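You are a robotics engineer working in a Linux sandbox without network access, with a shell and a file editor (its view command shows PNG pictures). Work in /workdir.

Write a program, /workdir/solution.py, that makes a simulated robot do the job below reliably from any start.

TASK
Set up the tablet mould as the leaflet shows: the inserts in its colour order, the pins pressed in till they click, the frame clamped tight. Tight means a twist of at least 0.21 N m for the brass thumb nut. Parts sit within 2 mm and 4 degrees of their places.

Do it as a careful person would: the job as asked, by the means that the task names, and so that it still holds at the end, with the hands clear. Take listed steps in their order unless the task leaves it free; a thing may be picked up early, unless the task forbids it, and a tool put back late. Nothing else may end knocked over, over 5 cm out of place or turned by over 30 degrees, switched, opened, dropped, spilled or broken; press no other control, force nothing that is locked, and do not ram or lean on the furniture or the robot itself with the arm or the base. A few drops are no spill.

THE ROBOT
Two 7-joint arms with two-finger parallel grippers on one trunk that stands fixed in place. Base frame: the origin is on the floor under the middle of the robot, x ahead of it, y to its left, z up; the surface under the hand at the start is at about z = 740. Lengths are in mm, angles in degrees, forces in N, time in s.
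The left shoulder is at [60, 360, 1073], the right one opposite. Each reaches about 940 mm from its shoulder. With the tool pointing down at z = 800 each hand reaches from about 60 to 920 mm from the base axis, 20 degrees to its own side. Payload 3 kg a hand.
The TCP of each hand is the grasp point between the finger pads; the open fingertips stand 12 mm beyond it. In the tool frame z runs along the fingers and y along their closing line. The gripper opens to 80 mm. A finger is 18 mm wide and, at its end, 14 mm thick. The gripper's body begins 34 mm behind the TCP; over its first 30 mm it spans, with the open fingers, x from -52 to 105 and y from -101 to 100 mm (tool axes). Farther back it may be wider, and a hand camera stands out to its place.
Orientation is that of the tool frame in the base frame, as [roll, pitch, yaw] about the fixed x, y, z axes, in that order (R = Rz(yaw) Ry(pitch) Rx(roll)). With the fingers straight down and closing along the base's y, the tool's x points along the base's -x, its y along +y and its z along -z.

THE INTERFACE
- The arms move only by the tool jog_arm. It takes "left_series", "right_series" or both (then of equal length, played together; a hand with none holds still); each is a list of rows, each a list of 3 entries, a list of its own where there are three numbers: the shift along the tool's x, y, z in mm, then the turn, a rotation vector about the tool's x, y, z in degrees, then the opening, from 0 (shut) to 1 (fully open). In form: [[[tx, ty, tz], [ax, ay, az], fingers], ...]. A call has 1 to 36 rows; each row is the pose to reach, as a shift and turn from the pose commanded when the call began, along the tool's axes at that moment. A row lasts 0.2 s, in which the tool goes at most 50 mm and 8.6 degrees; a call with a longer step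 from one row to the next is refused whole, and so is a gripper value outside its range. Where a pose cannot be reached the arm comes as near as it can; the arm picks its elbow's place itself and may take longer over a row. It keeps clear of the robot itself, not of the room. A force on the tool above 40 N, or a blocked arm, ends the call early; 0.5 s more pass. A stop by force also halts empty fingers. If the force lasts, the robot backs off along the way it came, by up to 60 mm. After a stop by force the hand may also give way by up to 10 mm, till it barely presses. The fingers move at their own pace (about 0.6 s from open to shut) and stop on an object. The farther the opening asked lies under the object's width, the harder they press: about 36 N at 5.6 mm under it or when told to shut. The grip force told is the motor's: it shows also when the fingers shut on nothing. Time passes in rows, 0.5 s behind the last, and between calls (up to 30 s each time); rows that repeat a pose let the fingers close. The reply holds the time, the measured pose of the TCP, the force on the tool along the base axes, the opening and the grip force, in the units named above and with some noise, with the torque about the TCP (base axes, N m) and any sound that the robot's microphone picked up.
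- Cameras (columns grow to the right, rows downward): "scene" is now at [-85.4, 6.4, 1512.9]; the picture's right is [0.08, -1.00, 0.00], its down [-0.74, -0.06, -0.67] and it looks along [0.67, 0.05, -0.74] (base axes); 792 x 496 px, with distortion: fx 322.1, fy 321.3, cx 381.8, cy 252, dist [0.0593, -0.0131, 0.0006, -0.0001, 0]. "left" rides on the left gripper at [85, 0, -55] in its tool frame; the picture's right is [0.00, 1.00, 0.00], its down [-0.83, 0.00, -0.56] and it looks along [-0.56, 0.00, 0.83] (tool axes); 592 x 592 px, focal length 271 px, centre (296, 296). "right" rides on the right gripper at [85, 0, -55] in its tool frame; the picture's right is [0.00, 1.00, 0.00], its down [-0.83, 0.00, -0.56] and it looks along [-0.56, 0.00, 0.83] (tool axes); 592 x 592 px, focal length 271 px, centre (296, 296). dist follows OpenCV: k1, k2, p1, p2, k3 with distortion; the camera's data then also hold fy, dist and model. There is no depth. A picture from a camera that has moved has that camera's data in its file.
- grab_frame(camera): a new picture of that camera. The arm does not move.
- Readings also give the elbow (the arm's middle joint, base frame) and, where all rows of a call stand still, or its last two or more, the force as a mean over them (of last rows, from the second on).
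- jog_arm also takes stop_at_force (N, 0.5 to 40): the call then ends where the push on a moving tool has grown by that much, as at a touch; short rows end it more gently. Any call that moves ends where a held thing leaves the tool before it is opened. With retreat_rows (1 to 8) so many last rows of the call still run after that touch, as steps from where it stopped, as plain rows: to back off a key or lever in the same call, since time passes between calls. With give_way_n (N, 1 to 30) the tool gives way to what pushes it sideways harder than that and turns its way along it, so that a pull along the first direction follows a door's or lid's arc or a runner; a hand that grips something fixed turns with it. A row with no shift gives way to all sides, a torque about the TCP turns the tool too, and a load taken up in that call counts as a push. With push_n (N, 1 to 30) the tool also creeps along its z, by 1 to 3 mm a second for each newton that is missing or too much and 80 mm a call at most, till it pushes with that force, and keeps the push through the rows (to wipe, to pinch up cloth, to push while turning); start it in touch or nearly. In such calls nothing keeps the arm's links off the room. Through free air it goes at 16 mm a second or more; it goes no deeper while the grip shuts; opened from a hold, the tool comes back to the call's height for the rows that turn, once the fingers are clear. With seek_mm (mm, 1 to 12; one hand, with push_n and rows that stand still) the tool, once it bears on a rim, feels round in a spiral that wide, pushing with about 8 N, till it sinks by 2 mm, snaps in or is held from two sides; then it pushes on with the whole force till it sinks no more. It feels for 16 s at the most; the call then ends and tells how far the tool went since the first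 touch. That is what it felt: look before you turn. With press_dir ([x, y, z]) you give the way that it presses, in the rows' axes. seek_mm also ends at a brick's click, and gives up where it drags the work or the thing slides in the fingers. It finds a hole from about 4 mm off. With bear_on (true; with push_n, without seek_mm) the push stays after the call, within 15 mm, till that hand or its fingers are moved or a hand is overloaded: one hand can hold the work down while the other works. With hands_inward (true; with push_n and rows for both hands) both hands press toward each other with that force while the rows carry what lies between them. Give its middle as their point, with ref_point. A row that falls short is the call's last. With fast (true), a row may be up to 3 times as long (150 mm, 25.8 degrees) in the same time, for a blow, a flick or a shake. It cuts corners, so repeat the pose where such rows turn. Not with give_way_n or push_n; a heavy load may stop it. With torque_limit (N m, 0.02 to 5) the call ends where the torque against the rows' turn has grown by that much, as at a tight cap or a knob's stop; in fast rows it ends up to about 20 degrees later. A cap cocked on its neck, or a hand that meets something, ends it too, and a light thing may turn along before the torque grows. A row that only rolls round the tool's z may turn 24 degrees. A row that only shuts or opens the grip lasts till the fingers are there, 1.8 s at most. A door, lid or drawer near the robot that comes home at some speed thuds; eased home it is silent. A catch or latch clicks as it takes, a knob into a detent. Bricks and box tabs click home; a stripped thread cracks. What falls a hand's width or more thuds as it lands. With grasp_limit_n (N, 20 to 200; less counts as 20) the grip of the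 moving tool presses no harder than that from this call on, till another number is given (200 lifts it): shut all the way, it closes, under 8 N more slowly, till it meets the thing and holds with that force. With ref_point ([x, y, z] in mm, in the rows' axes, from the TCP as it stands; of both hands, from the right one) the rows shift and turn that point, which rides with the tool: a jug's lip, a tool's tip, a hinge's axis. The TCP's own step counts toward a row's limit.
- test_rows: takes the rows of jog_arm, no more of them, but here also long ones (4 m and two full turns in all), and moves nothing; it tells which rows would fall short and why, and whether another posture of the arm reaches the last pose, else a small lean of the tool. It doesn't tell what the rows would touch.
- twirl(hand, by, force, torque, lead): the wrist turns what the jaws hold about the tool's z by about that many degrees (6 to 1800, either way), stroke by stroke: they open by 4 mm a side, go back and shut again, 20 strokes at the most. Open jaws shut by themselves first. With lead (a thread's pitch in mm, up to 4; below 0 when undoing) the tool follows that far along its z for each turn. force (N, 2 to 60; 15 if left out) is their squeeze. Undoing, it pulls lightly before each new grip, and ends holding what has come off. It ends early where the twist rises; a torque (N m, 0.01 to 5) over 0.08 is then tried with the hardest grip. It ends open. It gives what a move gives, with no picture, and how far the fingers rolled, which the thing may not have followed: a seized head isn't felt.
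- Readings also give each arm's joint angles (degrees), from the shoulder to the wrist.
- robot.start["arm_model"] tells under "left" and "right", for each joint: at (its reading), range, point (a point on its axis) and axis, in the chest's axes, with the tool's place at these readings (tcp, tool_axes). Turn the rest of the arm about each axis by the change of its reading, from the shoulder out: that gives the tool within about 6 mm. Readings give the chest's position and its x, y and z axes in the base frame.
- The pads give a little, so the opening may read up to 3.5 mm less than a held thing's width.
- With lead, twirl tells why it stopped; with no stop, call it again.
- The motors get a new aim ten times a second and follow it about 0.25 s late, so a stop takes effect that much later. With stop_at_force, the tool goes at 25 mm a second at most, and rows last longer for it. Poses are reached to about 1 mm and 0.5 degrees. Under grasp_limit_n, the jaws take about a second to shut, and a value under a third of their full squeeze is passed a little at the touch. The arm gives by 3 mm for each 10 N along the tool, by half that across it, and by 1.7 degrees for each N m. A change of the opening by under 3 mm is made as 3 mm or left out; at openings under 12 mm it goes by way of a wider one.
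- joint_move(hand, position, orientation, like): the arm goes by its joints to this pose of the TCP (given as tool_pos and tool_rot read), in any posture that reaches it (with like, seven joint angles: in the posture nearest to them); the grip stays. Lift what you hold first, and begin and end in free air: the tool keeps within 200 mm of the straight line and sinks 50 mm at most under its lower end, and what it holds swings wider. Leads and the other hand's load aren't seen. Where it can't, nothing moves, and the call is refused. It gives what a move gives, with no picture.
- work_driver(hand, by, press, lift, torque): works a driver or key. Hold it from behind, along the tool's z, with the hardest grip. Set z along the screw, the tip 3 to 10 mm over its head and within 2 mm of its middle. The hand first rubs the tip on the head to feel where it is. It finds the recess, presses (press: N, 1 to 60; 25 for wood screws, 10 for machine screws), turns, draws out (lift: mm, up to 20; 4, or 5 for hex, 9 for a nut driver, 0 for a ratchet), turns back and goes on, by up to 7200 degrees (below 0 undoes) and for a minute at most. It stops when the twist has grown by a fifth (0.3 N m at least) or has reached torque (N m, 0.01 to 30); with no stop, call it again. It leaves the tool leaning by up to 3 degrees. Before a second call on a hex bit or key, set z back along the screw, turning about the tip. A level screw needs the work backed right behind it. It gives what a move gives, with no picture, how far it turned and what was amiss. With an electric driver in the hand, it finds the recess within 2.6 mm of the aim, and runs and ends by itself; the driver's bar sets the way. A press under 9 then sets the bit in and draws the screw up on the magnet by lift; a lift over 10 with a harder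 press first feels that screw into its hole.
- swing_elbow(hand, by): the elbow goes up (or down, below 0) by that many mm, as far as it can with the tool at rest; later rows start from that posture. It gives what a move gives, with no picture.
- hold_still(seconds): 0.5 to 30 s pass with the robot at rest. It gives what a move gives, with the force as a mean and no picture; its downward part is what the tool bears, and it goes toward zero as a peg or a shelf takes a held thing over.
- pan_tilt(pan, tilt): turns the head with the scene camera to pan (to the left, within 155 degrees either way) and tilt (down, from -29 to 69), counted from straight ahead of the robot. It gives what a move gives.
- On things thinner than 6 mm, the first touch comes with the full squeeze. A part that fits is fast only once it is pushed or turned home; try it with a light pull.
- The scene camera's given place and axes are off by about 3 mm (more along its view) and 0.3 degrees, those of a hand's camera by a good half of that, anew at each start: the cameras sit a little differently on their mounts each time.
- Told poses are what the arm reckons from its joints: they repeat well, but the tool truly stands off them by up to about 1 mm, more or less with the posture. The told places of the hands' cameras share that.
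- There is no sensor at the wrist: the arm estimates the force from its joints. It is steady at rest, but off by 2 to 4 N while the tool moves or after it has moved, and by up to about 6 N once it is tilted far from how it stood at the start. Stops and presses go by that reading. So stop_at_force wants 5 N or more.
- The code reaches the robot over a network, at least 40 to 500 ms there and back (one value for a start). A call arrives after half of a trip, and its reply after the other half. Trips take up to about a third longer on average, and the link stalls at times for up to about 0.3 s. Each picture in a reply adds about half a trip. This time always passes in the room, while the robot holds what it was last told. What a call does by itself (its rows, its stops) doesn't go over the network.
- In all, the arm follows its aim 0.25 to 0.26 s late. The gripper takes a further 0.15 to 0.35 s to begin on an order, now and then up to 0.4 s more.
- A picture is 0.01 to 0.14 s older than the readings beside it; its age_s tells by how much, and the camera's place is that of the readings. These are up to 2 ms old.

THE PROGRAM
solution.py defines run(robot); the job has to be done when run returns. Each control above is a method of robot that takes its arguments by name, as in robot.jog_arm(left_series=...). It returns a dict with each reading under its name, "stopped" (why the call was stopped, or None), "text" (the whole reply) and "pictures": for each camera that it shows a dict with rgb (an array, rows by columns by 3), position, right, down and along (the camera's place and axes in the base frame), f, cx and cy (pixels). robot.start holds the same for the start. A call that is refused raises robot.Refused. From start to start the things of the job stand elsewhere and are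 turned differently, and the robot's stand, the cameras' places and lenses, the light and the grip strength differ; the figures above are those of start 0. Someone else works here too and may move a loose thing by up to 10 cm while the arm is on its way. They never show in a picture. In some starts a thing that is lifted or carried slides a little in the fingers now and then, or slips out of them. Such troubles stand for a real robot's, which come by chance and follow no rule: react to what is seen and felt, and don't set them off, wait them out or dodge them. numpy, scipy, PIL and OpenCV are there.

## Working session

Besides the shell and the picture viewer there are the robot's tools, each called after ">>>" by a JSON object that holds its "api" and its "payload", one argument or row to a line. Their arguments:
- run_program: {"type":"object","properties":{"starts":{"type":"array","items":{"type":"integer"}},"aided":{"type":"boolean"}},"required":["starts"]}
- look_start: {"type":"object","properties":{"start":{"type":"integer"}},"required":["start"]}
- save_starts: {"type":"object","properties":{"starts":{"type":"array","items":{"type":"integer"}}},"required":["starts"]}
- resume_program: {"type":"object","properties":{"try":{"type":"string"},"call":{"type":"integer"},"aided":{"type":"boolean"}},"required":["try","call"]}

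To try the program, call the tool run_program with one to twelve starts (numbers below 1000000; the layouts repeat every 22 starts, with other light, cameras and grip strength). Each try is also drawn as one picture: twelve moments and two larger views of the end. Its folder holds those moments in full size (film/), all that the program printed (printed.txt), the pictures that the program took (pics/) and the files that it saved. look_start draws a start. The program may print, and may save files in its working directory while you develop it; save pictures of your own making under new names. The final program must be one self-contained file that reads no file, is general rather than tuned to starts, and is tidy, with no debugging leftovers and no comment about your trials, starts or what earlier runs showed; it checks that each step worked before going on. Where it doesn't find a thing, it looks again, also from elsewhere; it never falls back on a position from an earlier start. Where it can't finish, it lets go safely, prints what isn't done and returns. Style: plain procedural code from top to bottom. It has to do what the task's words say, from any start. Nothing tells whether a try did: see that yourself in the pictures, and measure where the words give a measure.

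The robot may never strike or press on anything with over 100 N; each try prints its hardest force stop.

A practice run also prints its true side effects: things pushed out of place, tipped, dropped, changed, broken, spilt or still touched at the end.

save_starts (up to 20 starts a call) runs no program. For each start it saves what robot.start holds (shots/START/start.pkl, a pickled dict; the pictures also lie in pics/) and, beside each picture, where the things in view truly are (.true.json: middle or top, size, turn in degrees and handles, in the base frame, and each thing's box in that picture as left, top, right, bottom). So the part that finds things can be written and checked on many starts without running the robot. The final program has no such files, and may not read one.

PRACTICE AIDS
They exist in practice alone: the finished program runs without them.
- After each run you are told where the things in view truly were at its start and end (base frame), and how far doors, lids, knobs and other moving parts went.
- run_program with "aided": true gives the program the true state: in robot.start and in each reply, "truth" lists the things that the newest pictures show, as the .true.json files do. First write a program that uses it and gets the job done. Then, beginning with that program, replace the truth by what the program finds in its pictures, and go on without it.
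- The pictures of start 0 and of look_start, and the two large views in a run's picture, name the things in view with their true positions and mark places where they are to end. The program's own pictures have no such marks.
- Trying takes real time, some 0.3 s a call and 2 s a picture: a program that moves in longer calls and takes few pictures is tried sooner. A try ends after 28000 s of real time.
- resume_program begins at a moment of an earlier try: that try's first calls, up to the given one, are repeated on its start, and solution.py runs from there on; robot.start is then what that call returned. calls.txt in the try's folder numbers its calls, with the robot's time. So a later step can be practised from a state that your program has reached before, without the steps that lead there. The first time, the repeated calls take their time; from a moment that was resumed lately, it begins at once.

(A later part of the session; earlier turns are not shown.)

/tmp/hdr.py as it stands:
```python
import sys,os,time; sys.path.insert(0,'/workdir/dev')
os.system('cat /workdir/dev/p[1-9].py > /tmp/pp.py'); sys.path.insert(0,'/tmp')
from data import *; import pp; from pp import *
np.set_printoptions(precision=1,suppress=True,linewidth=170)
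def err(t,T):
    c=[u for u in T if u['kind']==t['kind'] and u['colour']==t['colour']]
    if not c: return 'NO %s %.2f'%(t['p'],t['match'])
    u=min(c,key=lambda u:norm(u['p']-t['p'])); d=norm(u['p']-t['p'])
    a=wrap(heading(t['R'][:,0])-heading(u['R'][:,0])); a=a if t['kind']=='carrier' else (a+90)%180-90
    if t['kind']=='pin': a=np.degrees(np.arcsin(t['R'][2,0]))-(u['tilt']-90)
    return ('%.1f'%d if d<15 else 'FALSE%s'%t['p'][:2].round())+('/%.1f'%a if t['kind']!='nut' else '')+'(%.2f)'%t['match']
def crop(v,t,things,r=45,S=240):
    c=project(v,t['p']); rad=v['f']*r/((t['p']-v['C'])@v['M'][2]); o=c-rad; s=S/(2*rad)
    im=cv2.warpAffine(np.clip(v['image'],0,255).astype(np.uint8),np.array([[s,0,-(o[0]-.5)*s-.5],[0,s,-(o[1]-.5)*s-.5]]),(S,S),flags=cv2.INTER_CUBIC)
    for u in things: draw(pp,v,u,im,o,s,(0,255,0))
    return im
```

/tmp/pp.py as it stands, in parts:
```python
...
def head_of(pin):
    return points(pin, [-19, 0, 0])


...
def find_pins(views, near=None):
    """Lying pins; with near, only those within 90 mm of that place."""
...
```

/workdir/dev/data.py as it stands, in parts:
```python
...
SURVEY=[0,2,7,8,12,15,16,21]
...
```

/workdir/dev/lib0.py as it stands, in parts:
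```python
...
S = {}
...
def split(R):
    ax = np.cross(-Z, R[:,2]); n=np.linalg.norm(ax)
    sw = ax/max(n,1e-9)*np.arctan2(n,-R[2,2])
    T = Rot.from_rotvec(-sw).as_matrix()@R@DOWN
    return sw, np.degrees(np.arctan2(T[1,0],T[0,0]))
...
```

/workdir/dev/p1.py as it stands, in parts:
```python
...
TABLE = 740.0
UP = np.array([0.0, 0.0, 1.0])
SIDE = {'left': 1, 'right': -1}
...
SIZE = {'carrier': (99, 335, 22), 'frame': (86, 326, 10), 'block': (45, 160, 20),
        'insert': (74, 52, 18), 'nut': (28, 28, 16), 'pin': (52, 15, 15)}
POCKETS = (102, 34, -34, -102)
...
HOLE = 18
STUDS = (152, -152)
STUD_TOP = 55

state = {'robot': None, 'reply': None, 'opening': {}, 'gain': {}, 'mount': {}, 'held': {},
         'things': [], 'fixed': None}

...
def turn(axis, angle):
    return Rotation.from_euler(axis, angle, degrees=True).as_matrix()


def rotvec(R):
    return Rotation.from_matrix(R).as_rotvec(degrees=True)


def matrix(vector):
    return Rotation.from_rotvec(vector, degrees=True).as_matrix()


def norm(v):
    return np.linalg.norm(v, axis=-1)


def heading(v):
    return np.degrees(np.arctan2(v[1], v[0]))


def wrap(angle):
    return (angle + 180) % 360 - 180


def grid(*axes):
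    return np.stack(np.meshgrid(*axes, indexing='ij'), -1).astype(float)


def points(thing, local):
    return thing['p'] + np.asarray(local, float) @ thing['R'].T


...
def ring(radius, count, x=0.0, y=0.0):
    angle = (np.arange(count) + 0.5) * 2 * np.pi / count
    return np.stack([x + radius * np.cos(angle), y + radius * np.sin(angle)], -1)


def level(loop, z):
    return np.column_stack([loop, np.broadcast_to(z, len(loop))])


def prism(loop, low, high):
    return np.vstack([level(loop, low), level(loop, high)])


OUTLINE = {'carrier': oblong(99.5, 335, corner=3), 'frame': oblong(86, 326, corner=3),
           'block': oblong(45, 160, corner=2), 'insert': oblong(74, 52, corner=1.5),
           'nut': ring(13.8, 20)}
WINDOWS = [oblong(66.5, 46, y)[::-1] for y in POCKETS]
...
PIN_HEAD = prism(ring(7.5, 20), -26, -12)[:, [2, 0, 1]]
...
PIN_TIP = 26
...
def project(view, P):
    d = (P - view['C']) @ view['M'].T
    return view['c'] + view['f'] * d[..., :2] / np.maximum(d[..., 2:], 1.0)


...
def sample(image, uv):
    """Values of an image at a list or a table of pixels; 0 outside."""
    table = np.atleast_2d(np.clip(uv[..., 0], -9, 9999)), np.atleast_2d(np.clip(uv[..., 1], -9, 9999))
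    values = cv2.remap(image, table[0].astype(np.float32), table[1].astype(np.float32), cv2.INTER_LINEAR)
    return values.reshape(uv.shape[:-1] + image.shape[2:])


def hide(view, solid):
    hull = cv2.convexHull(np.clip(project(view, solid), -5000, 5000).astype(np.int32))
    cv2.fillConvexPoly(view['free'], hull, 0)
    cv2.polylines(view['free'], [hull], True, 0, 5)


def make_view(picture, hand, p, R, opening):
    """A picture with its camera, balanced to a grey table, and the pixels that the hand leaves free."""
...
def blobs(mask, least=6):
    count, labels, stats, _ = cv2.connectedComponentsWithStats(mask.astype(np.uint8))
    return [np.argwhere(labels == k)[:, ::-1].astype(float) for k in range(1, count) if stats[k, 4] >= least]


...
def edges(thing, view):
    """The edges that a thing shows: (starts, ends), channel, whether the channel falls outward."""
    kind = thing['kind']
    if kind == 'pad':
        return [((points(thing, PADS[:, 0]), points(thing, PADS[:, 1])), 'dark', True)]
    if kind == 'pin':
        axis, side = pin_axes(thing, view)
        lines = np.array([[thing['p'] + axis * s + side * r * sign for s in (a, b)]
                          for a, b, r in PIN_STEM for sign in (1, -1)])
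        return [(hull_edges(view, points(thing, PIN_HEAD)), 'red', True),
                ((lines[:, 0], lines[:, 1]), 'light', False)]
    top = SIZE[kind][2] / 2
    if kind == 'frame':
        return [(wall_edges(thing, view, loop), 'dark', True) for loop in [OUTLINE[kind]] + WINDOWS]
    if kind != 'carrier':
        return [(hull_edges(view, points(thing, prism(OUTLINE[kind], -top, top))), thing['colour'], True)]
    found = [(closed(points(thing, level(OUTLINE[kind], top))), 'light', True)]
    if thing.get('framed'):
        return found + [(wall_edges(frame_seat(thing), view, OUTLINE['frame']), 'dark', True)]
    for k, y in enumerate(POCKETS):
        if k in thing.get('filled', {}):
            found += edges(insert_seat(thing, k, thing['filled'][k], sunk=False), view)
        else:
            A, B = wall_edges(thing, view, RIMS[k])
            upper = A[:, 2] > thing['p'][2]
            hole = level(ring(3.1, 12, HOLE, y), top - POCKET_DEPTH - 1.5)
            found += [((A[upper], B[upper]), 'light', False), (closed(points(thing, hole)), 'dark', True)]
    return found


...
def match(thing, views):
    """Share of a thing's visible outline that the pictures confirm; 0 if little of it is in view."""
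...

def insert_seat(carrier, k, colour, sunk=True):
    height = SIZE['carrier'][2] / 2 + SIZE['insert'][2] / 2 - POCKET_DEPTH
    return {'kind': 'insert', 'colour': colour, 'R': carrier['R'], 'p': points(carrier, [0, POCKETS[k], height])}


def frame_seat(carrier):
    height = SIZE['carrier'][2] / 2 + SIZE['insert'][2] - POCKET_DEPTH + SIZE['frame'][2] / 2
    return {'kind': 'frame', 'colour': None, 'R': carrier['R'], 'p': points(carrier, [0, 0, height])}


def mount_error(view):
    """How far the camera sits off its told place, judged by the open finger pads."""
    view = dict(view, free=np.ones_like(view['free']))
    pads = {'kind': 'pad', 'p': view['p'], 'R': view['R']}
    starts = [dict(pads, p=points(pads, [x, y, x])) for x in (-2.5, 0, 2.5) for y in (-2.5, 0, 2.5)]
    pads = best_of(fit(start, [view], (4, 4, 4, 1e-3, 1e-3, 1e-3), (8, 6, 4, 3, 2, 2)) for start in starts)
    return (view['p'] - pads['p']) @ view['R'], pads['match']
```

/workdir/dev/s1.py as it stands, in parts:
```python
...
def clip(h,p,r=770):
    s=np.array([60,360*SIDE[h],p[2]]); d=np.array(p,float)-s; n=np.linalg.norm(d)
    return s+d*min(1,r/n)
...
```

```bash
cd /workdir; cat > dev/p3.py <<'E'


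# ---------------------------------------------------------------- room for the hands

MAP_CORNER = np.array([300, -700])
MAP_SIZE = (900, 1400)
SHOULDER = np.array([60, 360, 1073])
DOWN = np.diag([-1.0, 1.0, -1.0])
# Palm, the box on its back, the camera and the wrist, in the tool frame.
HAND_BODY = np.vstack([part.reshape(-1, 3) for part in (
    grid((-22, -8, 8, 22), np.linspace(-100, 100, 15), (-35, -100)),
    grid((-52, -40), (-25, -8, 8, 25), (-42, -80)),
    grid((40, 56, 73, 85, 97, 109), (-20, -7, 7, 20), (-45, -83)),
    prism(ring(65, 16), -230, -150))])


def map_surroundings(views, things):
    """Heights of what is not part of the job, and where the table is.

    Standing leaflets show as paper that no picture sees through; they rise from their front edge.
    """
    cells = grid(*(start + 2 + np.arange(0, size, 4) for start, size in zip(MAP_CORNER, MAP_SIZE)), [TABLE])[:, :, 0]
    bare = np.zeros(cells.shape[:2], bool)
    paper, clutter = ~bare, ~bare
    for view in views:
        image = cv2.GaussianBlur(view['image'], (0, 0), 1.2)
        uv = project(view, cells)
        rgb, seen = sample(image, uv), sample(view['free'], uv) > 0.9
        warmth = (rgb[..., 0] - rgb[..., 2]) / (rgb[..., 0] + rgb[..., 2] + 1)
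        grey = np.ptp(rgb, axis=2) < 0.2 * rgb.max(2)
        bare |= seen & grey & (warmth < 0.03)
        paper &= ~seen | (grey & (warmth > 0.03))
        uv = project(view, cells + 10 * UP)
        rgb = sample(image, uv)
        clutter &= (sample(view['free'], uv) < 0.9) | (np.ptp(rgb, axis=2) > 0.25 * rgb.max(2))
    carrier = next(thing for thing in things if thing['kind'] == 'carrier')
    paper &= (cells[..., 0] > carrier['p'][0]) & (abs((cells - carrier['p']) @ carrier['R'])[..., :2] > (55, 175)).any(2)
    paper = cv2.morphologyEx(paper.astype(np.uint8), cv2.MORPH_OPEN, np.ones((13, 13)))
    heights = np.minimum(12 * np.cumsum(np.maximum.accumulate(paper), 0), 275).astype(np.float32)
    known = np.array([(head_of(thing) if thing['kind'] == 'pin' else thing['p'])[:2] for thing in things])
    for blob in blobs(clutter.T & (heights.T == 0), 25):
        if len(blob) < 250 and norm(MAP_CORNER + 4 * blob[:, None] - known).min() > 12:
            heights[tuple(blob.astype(int).T)] = 22
    table = cv2.morphologyEx(cv2.morphologyEx(bare.astype(np.uint8), cv2.MORPH_OPEN, np.ones((7, 7))),
                             cv2.MORPH_CLOSE, np.ones((31, 31)))
    state['surroundings'], state['table'] = (np.kron(layer, np.ones((4, 4), np.float32))
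                                             for layer in (heights + TABLE, table))


def seated_parts(carrier):
    """What the carrier holds."""
    parts = [insert_seat(carrier, k, colour) for k, colour in carrier['filled'].items()]
    parts += [pin_seat(carrier, k) for k in carrier['pinned']]
    parts += [frame_seat(carrier)] * carrier['framed']
    return parts + [nut_seat(carrier, k, 4) for k in carrier['nuts']]


def solid(thing):
    """Points that span a thing."""
    if thing['kind'] == 'pin':
        return points(thing, np.vstack([PIN_HEAD, prism(ring(4.5, 6), 14, PIN_TIP)[:, [2, 0, 1]]]))
    top = SIZE[thing['kind']][2] / 2
    return points(thing, prism(OUTLINE[thing['kind']], -top, top))


def height_map(without=None):
    """Heights on a 1 mm grid: as they are, and spread by 8 mm for the bulky parts of the hand."""
    carrier = state['carrier']
    shapes = [(stud_top(carrier, k)[2], [ring(4.5, 8, *stud_top(carrier, k)[:2])]) for k in range(2)]
    for thing in [carrier] + seated_parts(carrier) + [thing for thing in state['loose'] if thing is not without]:
        if thing['kind'] == 'pin':
            for first, last, radius in ((-26, -19, 7.5), (-19, -12, 7.5), (-12, 1, 4.5), (1, 14, 4.5), (14, 26, 3)):
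                part = points(thing, prism(ring(radius, 12), first, last)[:, [2, 0, 1]])
                shapes.append((part[:, 2].max(), [cv2.convexHull(part[:, :2].astype(np.float32))[:, 0]]))
        elif thing['kind'] == 'frame':
            shapes.append((solid(thing)[:, 2].max(),
                           [points(thing, level(loop, 0))[:, :2] for loop in [OUTLINE['frame']] + WINDOWS]))
        else:
            part = solid(thing)
            shapes.append((part[:, 2].max(), [cv2.convexHull(part[:, :2].astype(np.float32))[:, 0]]))
    heights = np.zeros(MAP_SIZE, np.float32)
    for z, loops in sorted(shapes, key=lambda shape: shape[0]):
        cv2.fillPoly(heights, [np.round(16 * (loop - MAP_CORNER)[:, ::-1]).astype(np.int32) for loop in loops],
                     float(z), shift=4)
    heights = np.maximum(heights, state['surroundings'])
    return heights, cv2.dilate(heights, np.ones((17, 17)))


def headroom(heights, P):
    """How far the lowest of these points stays above what lies under it."""
    cell = np.clip(np.round(P[:, :2] - MAP_CORNER).astype(int), 0, np.array(MAP_SIZE) - 1)
    return (P[:, 2] - heights[cell[:, 0], cell[:, 1]]).min()


def finger_room(room, p, R, width, opening, margin):
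    """Headroom of the fingers, grown by a margin, on their way from an opening down to a width."""
    inner, outer = width / 2 + 1, opening / 2 + margin
    across = np.linspace(-9 - margin, 9 + margin, 7)
    finger = np.vstack([grid(across, np.linspace(inner, outer + 14, 9), [12]).reshape(-1, 3),
                        grid(across, [inner, outer + 8, outer + 16], [-6]).reshape(-1, 3),
                        grid(across, [outer + 21], [-20]).reshape(-1, 3)])
    return headroom(room[0], p + np.vstack([finger, finger * [1, -1, 1]]) @ R.T)


def body_clear(room, p, R):
    return headroom(room[1], p + HAND_BODY @ R.T) > 6


def attitude(yaw, lean=0, roll=0):
    """Fingers down. At yaw 0 the camera is on the robot's side; a positive lean lowers it."""
    return turn('z', yaw) @ DOWN @ turn('y', -lean) @ turn('x', roll)


def tilt_and_yaw(R):
    axis = np.cross(-UP, R[:, 2])
    tilt = axis / max(norm(axis), 1e-9) * np.degrees(np.arctan2(norm(axis), -R[2, 2]))
    return tilt, heading((matrix(-tilt) @ R @ DOWN)[:, 0])


def from_shoulder(hand, p):
    return p - SHOULDER * [1, SIDE[hand], 1]


def wrist_middle(hand, p, R):
    """The yaw at which the last joint stands in the middle of its range."""
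    return heading(from_shoulder(hand, p - 210 * R[:, 2])) - 45 * SIDE[hand]


def spare_reach(hand, p, R):
    arm = from_shoulder(hand, p - 210 * R[:, 2])
    along = arm @ R[:, 2]
    return 719 - np.hypot(along, norm(arm - along * R[:, 2]) - 88)


def strain(hand, p, R):
    """0 for an easy pose, more near the arm's limits, inf beyond them."""
    reach = spare_reach(hand, p, R)
    roll = abs(wrap(tilt_and_yaw(R)[1] - wrist_middle(hand, p, R)))
    if reach < 4 or roll > 157:
        return np.inf
    return max(0, 30 - reach) / 3 + max(0, roll - 135) / 4 + roll / 100


# ---------------------------------------------------------------- moving

TRANSIT = 860.0


def command(control, **arguments):
    state['reply'] = getattr(state['robot'], control)(**arguments)
    return state['reply']


def pose(hand):
    reply = state['reply']
    return (np.array(reply[hand + '_tool_pos'], float),
            Rotation.from_euler('xyz', reply[hand + '_tool_rot'], degrees=True).as_matrix())


def way(hand, goals, step=45.0, swing=8.0):
    """Poses from the present one through the goals, turning the way that the wrist allows."""
    p0, R0 = pose(hand)
    tilt0, yaw0 = tilt_and_yaw(R0)
    wrist = wrist_middle(hand, p0, R0) + SIDE[hand] * (state['reply'][hand + '_joint angles'][6] + 45)
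    yaw0 = wrist + wrap(yaw0 - wrist)
    poses = []
    for p1, R1 in goals:
        tilt1, yaw1 = tilt_and_yaw(R1)
        middle = wrist_middle(hand, p1, R1)
        yaw1 = yaw0 + wrap(yaw1 - yaw0) if abs(wrap(yaw1 - yaw0)) < 15 else middle + wrap(yaw1 - middle)
        count = int(np.ceil(max(norm(p1 - p0) / step, np.hypot(norm(tilt1 - tilt0), yaw1 - yaw0) / swing, 1)))
        poses += [(p0 + (p1 - p0) * t, matrix(tilt0 + (tilt1 - tilt0) * t) @ attitude(yaw0 + (yaw1 - yaw0) * t))
                  for t in np.arange(1, count + 1) / count]
        p0, tilt0, yaw0 = p1, tilt1, yaw1
    return poses


def series(hand, poses):
    p0, R0 = pose(hand)
    return {hand + '_series': [[((p - p0) @ R0).tolist(), rotvec(R0.T @ R).tolist(), state['opening'][hand] / 80]
                               for p, R in poses]}


def in_reach(hand, *goals):
    reply = state['robot'].test_rows(**series(hand, way(hand, goals, 200, 40)))
    return 'fall short' not in reply['text']


def follow(hand, poses, **options):
    """Go through the poses; tells whether no stop came between."""
    poses = poses + poses[-1:]
    for first in range(0, len(poses), 36):
        if command('jog_arm', **series(hand, poses[first:first + 36]), **options)['stopped']:
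            return False
    return True


def move(hand, *goals, step=45.0):
    """Go through the goals in free air and come to rest at the last."""
    p, R = goals[-1]
    for _ in range(3):
        if not follow(hand, way(hand, goals, step)):
            raise RuntimeError(f"the {hand} hand was stopped: {state['reply']['stopped']}")
        off, turned = norm(pose(hand)[0] - p), norm(rotvec(pose(hand)[1].T @ R))
        if off < 1.2 and turned < 1:
            return
        goals = goals[-1:]
    if off > 3 or turned > 2:
        raise RuntimeError(f'the {hand} hand falls short by {off:.0f} mm and {turned:.0f} degrees')


def at_height(p, z):
    return np.array([p[0], p[1], z])


def rise(hand, z=TRANSIT):
    p, R = pose(hand)
    if p[2] < z - 2:
        move(hand, (at_height(p, z), R), step=25)


def travel(hand, p, R):
    """Go up, across and down to a pose, drawing back from tall things on the way."""
    room = height_map()
    p0, R0 = pose(hand)
    first, last = at_height(p0, max(p0[2], TRANSIT)), at_height(p, max(p[2], TRANSIT))
    load = state['held'].get(hand)
    body = np.vstack([HAND_BODY, grid([0], (-50, 0, 50), [12])[0, :, 0]] + ([solid(load)] if load else []))
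    for back in (0, 50, 100, 150, 220):
        across = [(first, R0), (first - [back, 0, 0], R0), (last - [back, 0, 0], R), (last, R)]
        if back == 0:
            across = across[::3]
        poses = [(q, S) for q, S in way(hand, across, 20) if min(norm((q - p0)[:2]), norm((q - p)[:2])) > 15
                 or min(norm(rotvec(S.T @ R0)), norm(rotvec(S.T @ R))) > 5]
        if all(headroom(room[1], q + body @ S.T) > 5 and spare_reach(hand, q, S) > 0 for q, S in poses):
            break
    goals = across[int(p0[2] > TRANSIT - 2):]
    move(hand, *goals, *([(p, R)] if p[2] < TRANSIT else []))


def park(hand):
    p = np.array([400.0, 500 * SIDE[hand], 940])
    if norm(pose(hand)[0] - p) > 20:
        travel(hand, p, attitude(0))


def lower(hand, p, R, force=10):
    """Come down gently; tells whether the hand got there without meeting anything."""
    near = way(hand, [(p + 8 * UP, R)], 5) if pose(hand)[0][2] > p[2] + 9 else []
    last = [(p + z * UP, R) for z in np.arange(min(6, pose(hand)[0][2] - p[2] - 2), 0, -2)]
    return follow(hand, near + last + [(p, R)], stop_at_force=force) or pose(hand)[0][2] < p[2] + 1.5


def set_fingers(hand, opening):
    """Open or shut the fingers; gives the width at which they stand."""
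    state['opening'][hand] = float(np.clip(opening, 0, 80))
    return command('jog_arm', **series(hand, [pose(hand)]))[hand + '_gripper_width']


def push_down(hand, force, rows=6, **options):
    """Press straight down, then take the strain off the arm. Gives the height reached and what was heard."""
    down = (-UP @ pose(hand)[1]).tolist()
    reply = command('jog_arm', **series(hand, [pose(hand)] * rows), push_n=force, press_dir=down, **options)
    p, R = pose(hand)
    load = reply[hand + '_contact_force'][2]
    if load > 8:
        command('jog_arm', **series(hand, [(p + 0.25 * (load - 3) * UP, R)] * 2))
    return p[2], str(reply.get('heard', ''))


# ---------------------------------------------------------------- looking

def held_thing(hand):
    """What a hand holds, in the base frame."""
    p, R = pose(hand)
    thing = state['held'][hand]
    return dict(thing, p=p + R @ thing['p'], R=R @ thing['R'])


def hold(hand, thing):
    p, R = pose(hand)
    state['held'][hand] = dict(thing, p=(thing['p'] - p) @ R, R=R.T @ thing['R'])


def look(hand):
    picture = state['robot'].grab_frame(camera=hand)['pictures'][hand]
    return make_view(picture, hand, *pose(hand), state['reply'][hand + '_gripper_width'])


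def masked(view, things):
    """The view without the pixels that these things cover."""
    view = dict(view, free=view['free'].copy())
    for thing in things:
        hide(view, solid(thing))
    return view


def look_at(hand, target, swing=0, height=TRANSIT):
    """A close picture of a place, from as nearly above it as reach and room allow."""
    room = height_map()
    outward = from_shoulder(hand, target) * [1, 1, 0]
    R = attitude(heading(outward) / 2 + swing)
    for back in range(0, 400, 15):
        p = at_height(target - 15 * R[:, 0] - back * outward / norm(outward), height)
        if spare_reach(hand, p, R) > 15 and body_clear(room, p, R) and finger_room(room, p, R, 0, 80, 8) > 10:
            break
    if hand not in state['held']:
        state['opening'][hand] = 80
    travel(hand, p, R)
    return look(hand)


def nearest_hand(p):
    return min(SIDE, key=lambda hand: norm(from_shoulder(hand, p)))


def overview(shift):
    """Pictures of the whole table from both hands, taken above the leaflets."""
    views = []
    for hand in SIDE:
        rise(hand)
    for stops in (((430, 420), (430, -120)), ((450, 130), (470, -370))):
        for hand in ('left', 'right')[::1 if stops[0][1] > 300 else -1]:
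            x, y = stops[hand == 'right']
            if hand not in state['held']:
                state['opening'][hand] = 80
            move(hand, (np.array([x + shift[0], y + shift[1], 1010.0]), attitude(shift[2], 15)))
        for hand in SIDE:
            views.append(masked(look(hand), [held_thing(hand)] if hand in state['held'] else []))
    return views
E
python3 - <<'E'
s=open('/workdir/dev/p1.py').read()
s=s.replace("def insert_seat(carrier, k, colour, sunk=True):","def insert_seat(carrier, k, colour):").replace(", sunk=False)",")")
s=s.replace('''

def mount_error''','''

def pin_seat(carrier, k):
    return {'kind': 'pin', 'colour': 'red', 'R': carrier['R'] @ turn('y', 90),
            'p': points(carrier, [HOLE, POCKETS[k], PIN_SEAT])}


def nut_seat(carrier, k, gap=0):
    height = (SIZE['frame'][2] + SIZE['nut'][2]) / 2 + gap
    return {'kind': 'nut', 'colour': 'brass', 'R': carrier['R'], 'p': points(frame_seat(carrier), [0, STUDS[k], height])}


def stud_top(carrier, k):
    return points(carrier, [0, STUDS[k], STUD_TOP])


def mount_error''')
s=s.replace("STUD_TOP = 55\n","# Heights above the middle of the carrier.\nSTUD_TOP = 44\nPIN_SEAT = 21\n")
s=s.replace("""state = {'robot': None, 'reply': None, 'opening': {}, 'gain': {}, 'mount': {}, 'held': {},
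         'things': [], 'fixed': None}""","""state = {}""")
open('/workdir/dev/p1.py','w').write(s)
s=open('/workdir/dev/data.py').read()
open('/workdir/dev/data.py','w').write(s)
E
cat > /tmp/y.py <<'E'
exec(open('/tmp/hdr.py').read())
ims=[]
for s in SURVEY:
    vs=views(pp,s)[:4]; T=[t for v in vs[:3] for t in v['truth'] if t['kind']!='pin']+find_pins(vs[:3]); car=[t for t in T if t['kind']=='carrier'][0]; car.update(filled={},pinned=[],framed=False,nuts=[])
    t0=time.time(); map_surroundings(vs,T); state['carrier']=car; state['loose']=[t for t in T if t['kind']!='carrier']; t1=time.time(); H=height_map()[0]; print(t1-t0,time.time()-t1)
    im=cv2.applyColorMap((np.sqrt((H-740)/275)*255).astype(np.uint8),cv2.COLORMAP_JET)[...,::-1]*(0.5+0.5*state['table'][...,None]); im=np.ascontiguousarray(im.astype(np.uint8))
    for t in [t for v in vs for t in v['raw'] if 'leaflet' in t['name'] and 'yaw' in t]:
        q=np.array(t['centre'])+np.array([[-96,-210,0],[-96,210,0],[96,210,0],[96,-210,0]])@turn('z',t['yaw']+90).T
        cv2.polylines(im,[(q[:,:2]-MAP_CORNER)[:,::-1].astype(np.int32)],True,(255,255,255),2)
    ims.append(cv2.resize(im[::-1,::-1],None,fx=.45,fy=.45,interpolation=cv2.INTER_AREA))
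ims.append(ims[0]*0)
Image.fromarray(np.vstack([np.hstack(ims[i:i+3]) for i in range(0,9,3)])).save('a.png')
E
python3 /tmp/y.py | tail -2
```

```text
0.15500116348266602 0.006094455718994141
0.14986658096313477 0.006578207015991211
```

View /workdir/a.png

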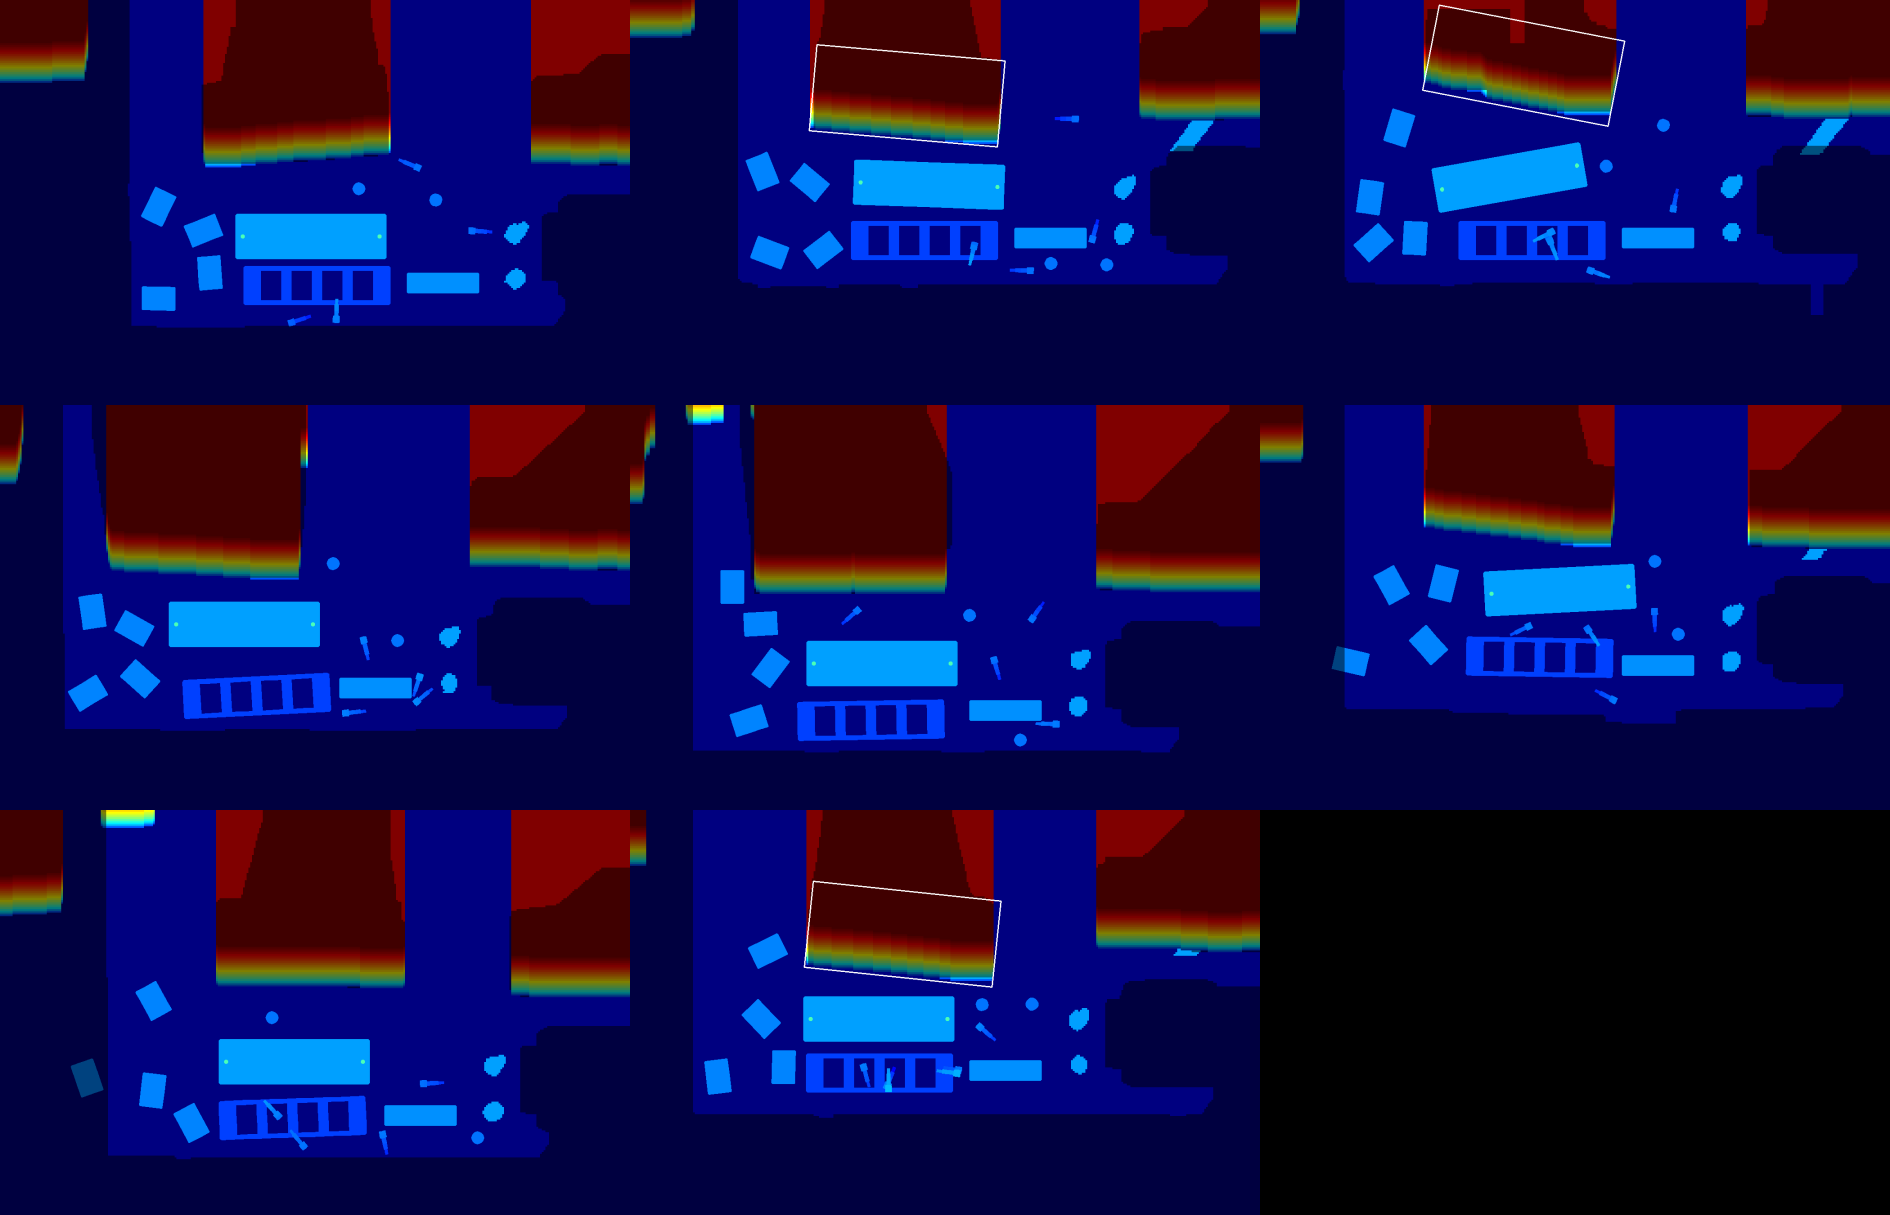

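```bash
cd /workdir; python3 - <<'E'
import numpy as np,re
L={};k=None
for l in open('all.txt'):
    if l.startswith('---'): k=int(l.split()[1]); L[k]=[]
    elif '??' not in l:
        m=re.match(r'\s+(.{14}) (\S+) (\S+) (\S+) \| (\S+) (\S+)',l)
        if m: L[k].append((m[1],np.array([float(m[i]) for i in (2,3,4)]),float(m[5]),float(m[6])))
def loc(p,t):
    a=np.radians(t[2]+90); d=p-t[1]; return np.array([d[0]*np.cos(a)+d[1]*np.sin(a),-d[0]*np.sin(a)+d[1]*np.cos(a)])
for k in range(22):
    T=L[k]; f=[t for t in T if 'clamp' in t[0]][0]; b=[t for t in T if 'block' in t[0]][0]; c=[t for t in T if 'alumin' in t[0]][0]; out=[]
    P=[t for t in T if 'core' in t[0]]
    for p in P:
        q=loc(p[1],f); r=loc(p[1],b); s=loc(p[1],c)
        dist=lambda q,a,b:np.hypot(*np.maximum(abs(q)-[a,b],0))
        if dist(q,43,163)<20: out.append('F%s z%d t%d'%(q.round(),p[1][2],p[3]))
        if dist(r,22.5,80)<22: out.append('B%.0f'%dist(r,22.5,80))
        if dist(s,50,168)<28: out.append('C%.0f'%dist(s,50,168))
        if np.hypot(p[1][0]-60,p[1][1]+360)>785: out.append('far%s'%p[1][:2])
    for n in [t for t in T if 'brass' in t[0]]:
        if np.hypot(n[1][0]-60,n[1][1]+360)>785: out.append('NUTfar%s'%n[1][:2])
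    print(k,len(P),c[1][:2],c[2],*out)
E
```

```text
0 4 [674.   8.] -90.0 F[-56. -44.] z751 t98 far[ 836. -213.]
1 4 [589.  56.] -91.0 B13
2 4 [789.  35.] -92.0 F[ -30. -106.] z754 t106 B17 far[ 930. -269.]
3 4 [686.  37.] -88.0
4 4 [730.  71.] -87.0 F[ -52. -168.] z746 t84 far[851. -53.] NUTfar[ 850. -294.]
5 4 [690.  95.] -90.0 B8 B20 NUTfar[ 837. -224.]
6 4 [633.  36.] -89.0
7 4 [805. 145.] 100.0 F[-22. -47.] z752 t102 F[  9. -26.] z751 t98 NUTfar[830. -70.] NUTfar[ 921. -197.]
8 4 [712. 156.] -90.0 B12 NUTfar[847. -41.]
9 4 [799.  48.] -96.0 far[ 854. -201.]
10 4 [647.  37.] -83.0 B18
11 4 [700. 136.] -91.0 B18
12 4 [625. 139.] -90.0 B14 far[729. 209.]
13 4 [809. 148.] -90.0 NUTfar[ 834. -168.] NUTfar[ 902. -117.]
14 4 [692. 136.] -90.0
15 4 [788.  33.] 93.0 F[  47. -116.] z754 t106 F[58. 43.] z746 t84 far[698. 120.] NUTfar[ 852. -178.]
16 4 [640.  45.] -90.0 F[-49.  -9.] z753 t103 F[20. 44.] z751 t97 NUTfar[738.  95.]
17 4 [640.  45.] -90.0 F[-62. -90.] z746 t84
18 4 [778.  19.] -89.0 F[  17. -105.] z755 t86 NUTfar[ 866. -294.]
19 4 [640.  95.] -90.0 far[728. 198.]
20 4 [736. 137.] -93.0 F[ -42. -176.] z750 t96
21 4 [735. 146.] -90.0 F[-19. -26.] z752 t68 F[-8. 29.] z746 t84 F[   2. -154.] z755 t90
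```

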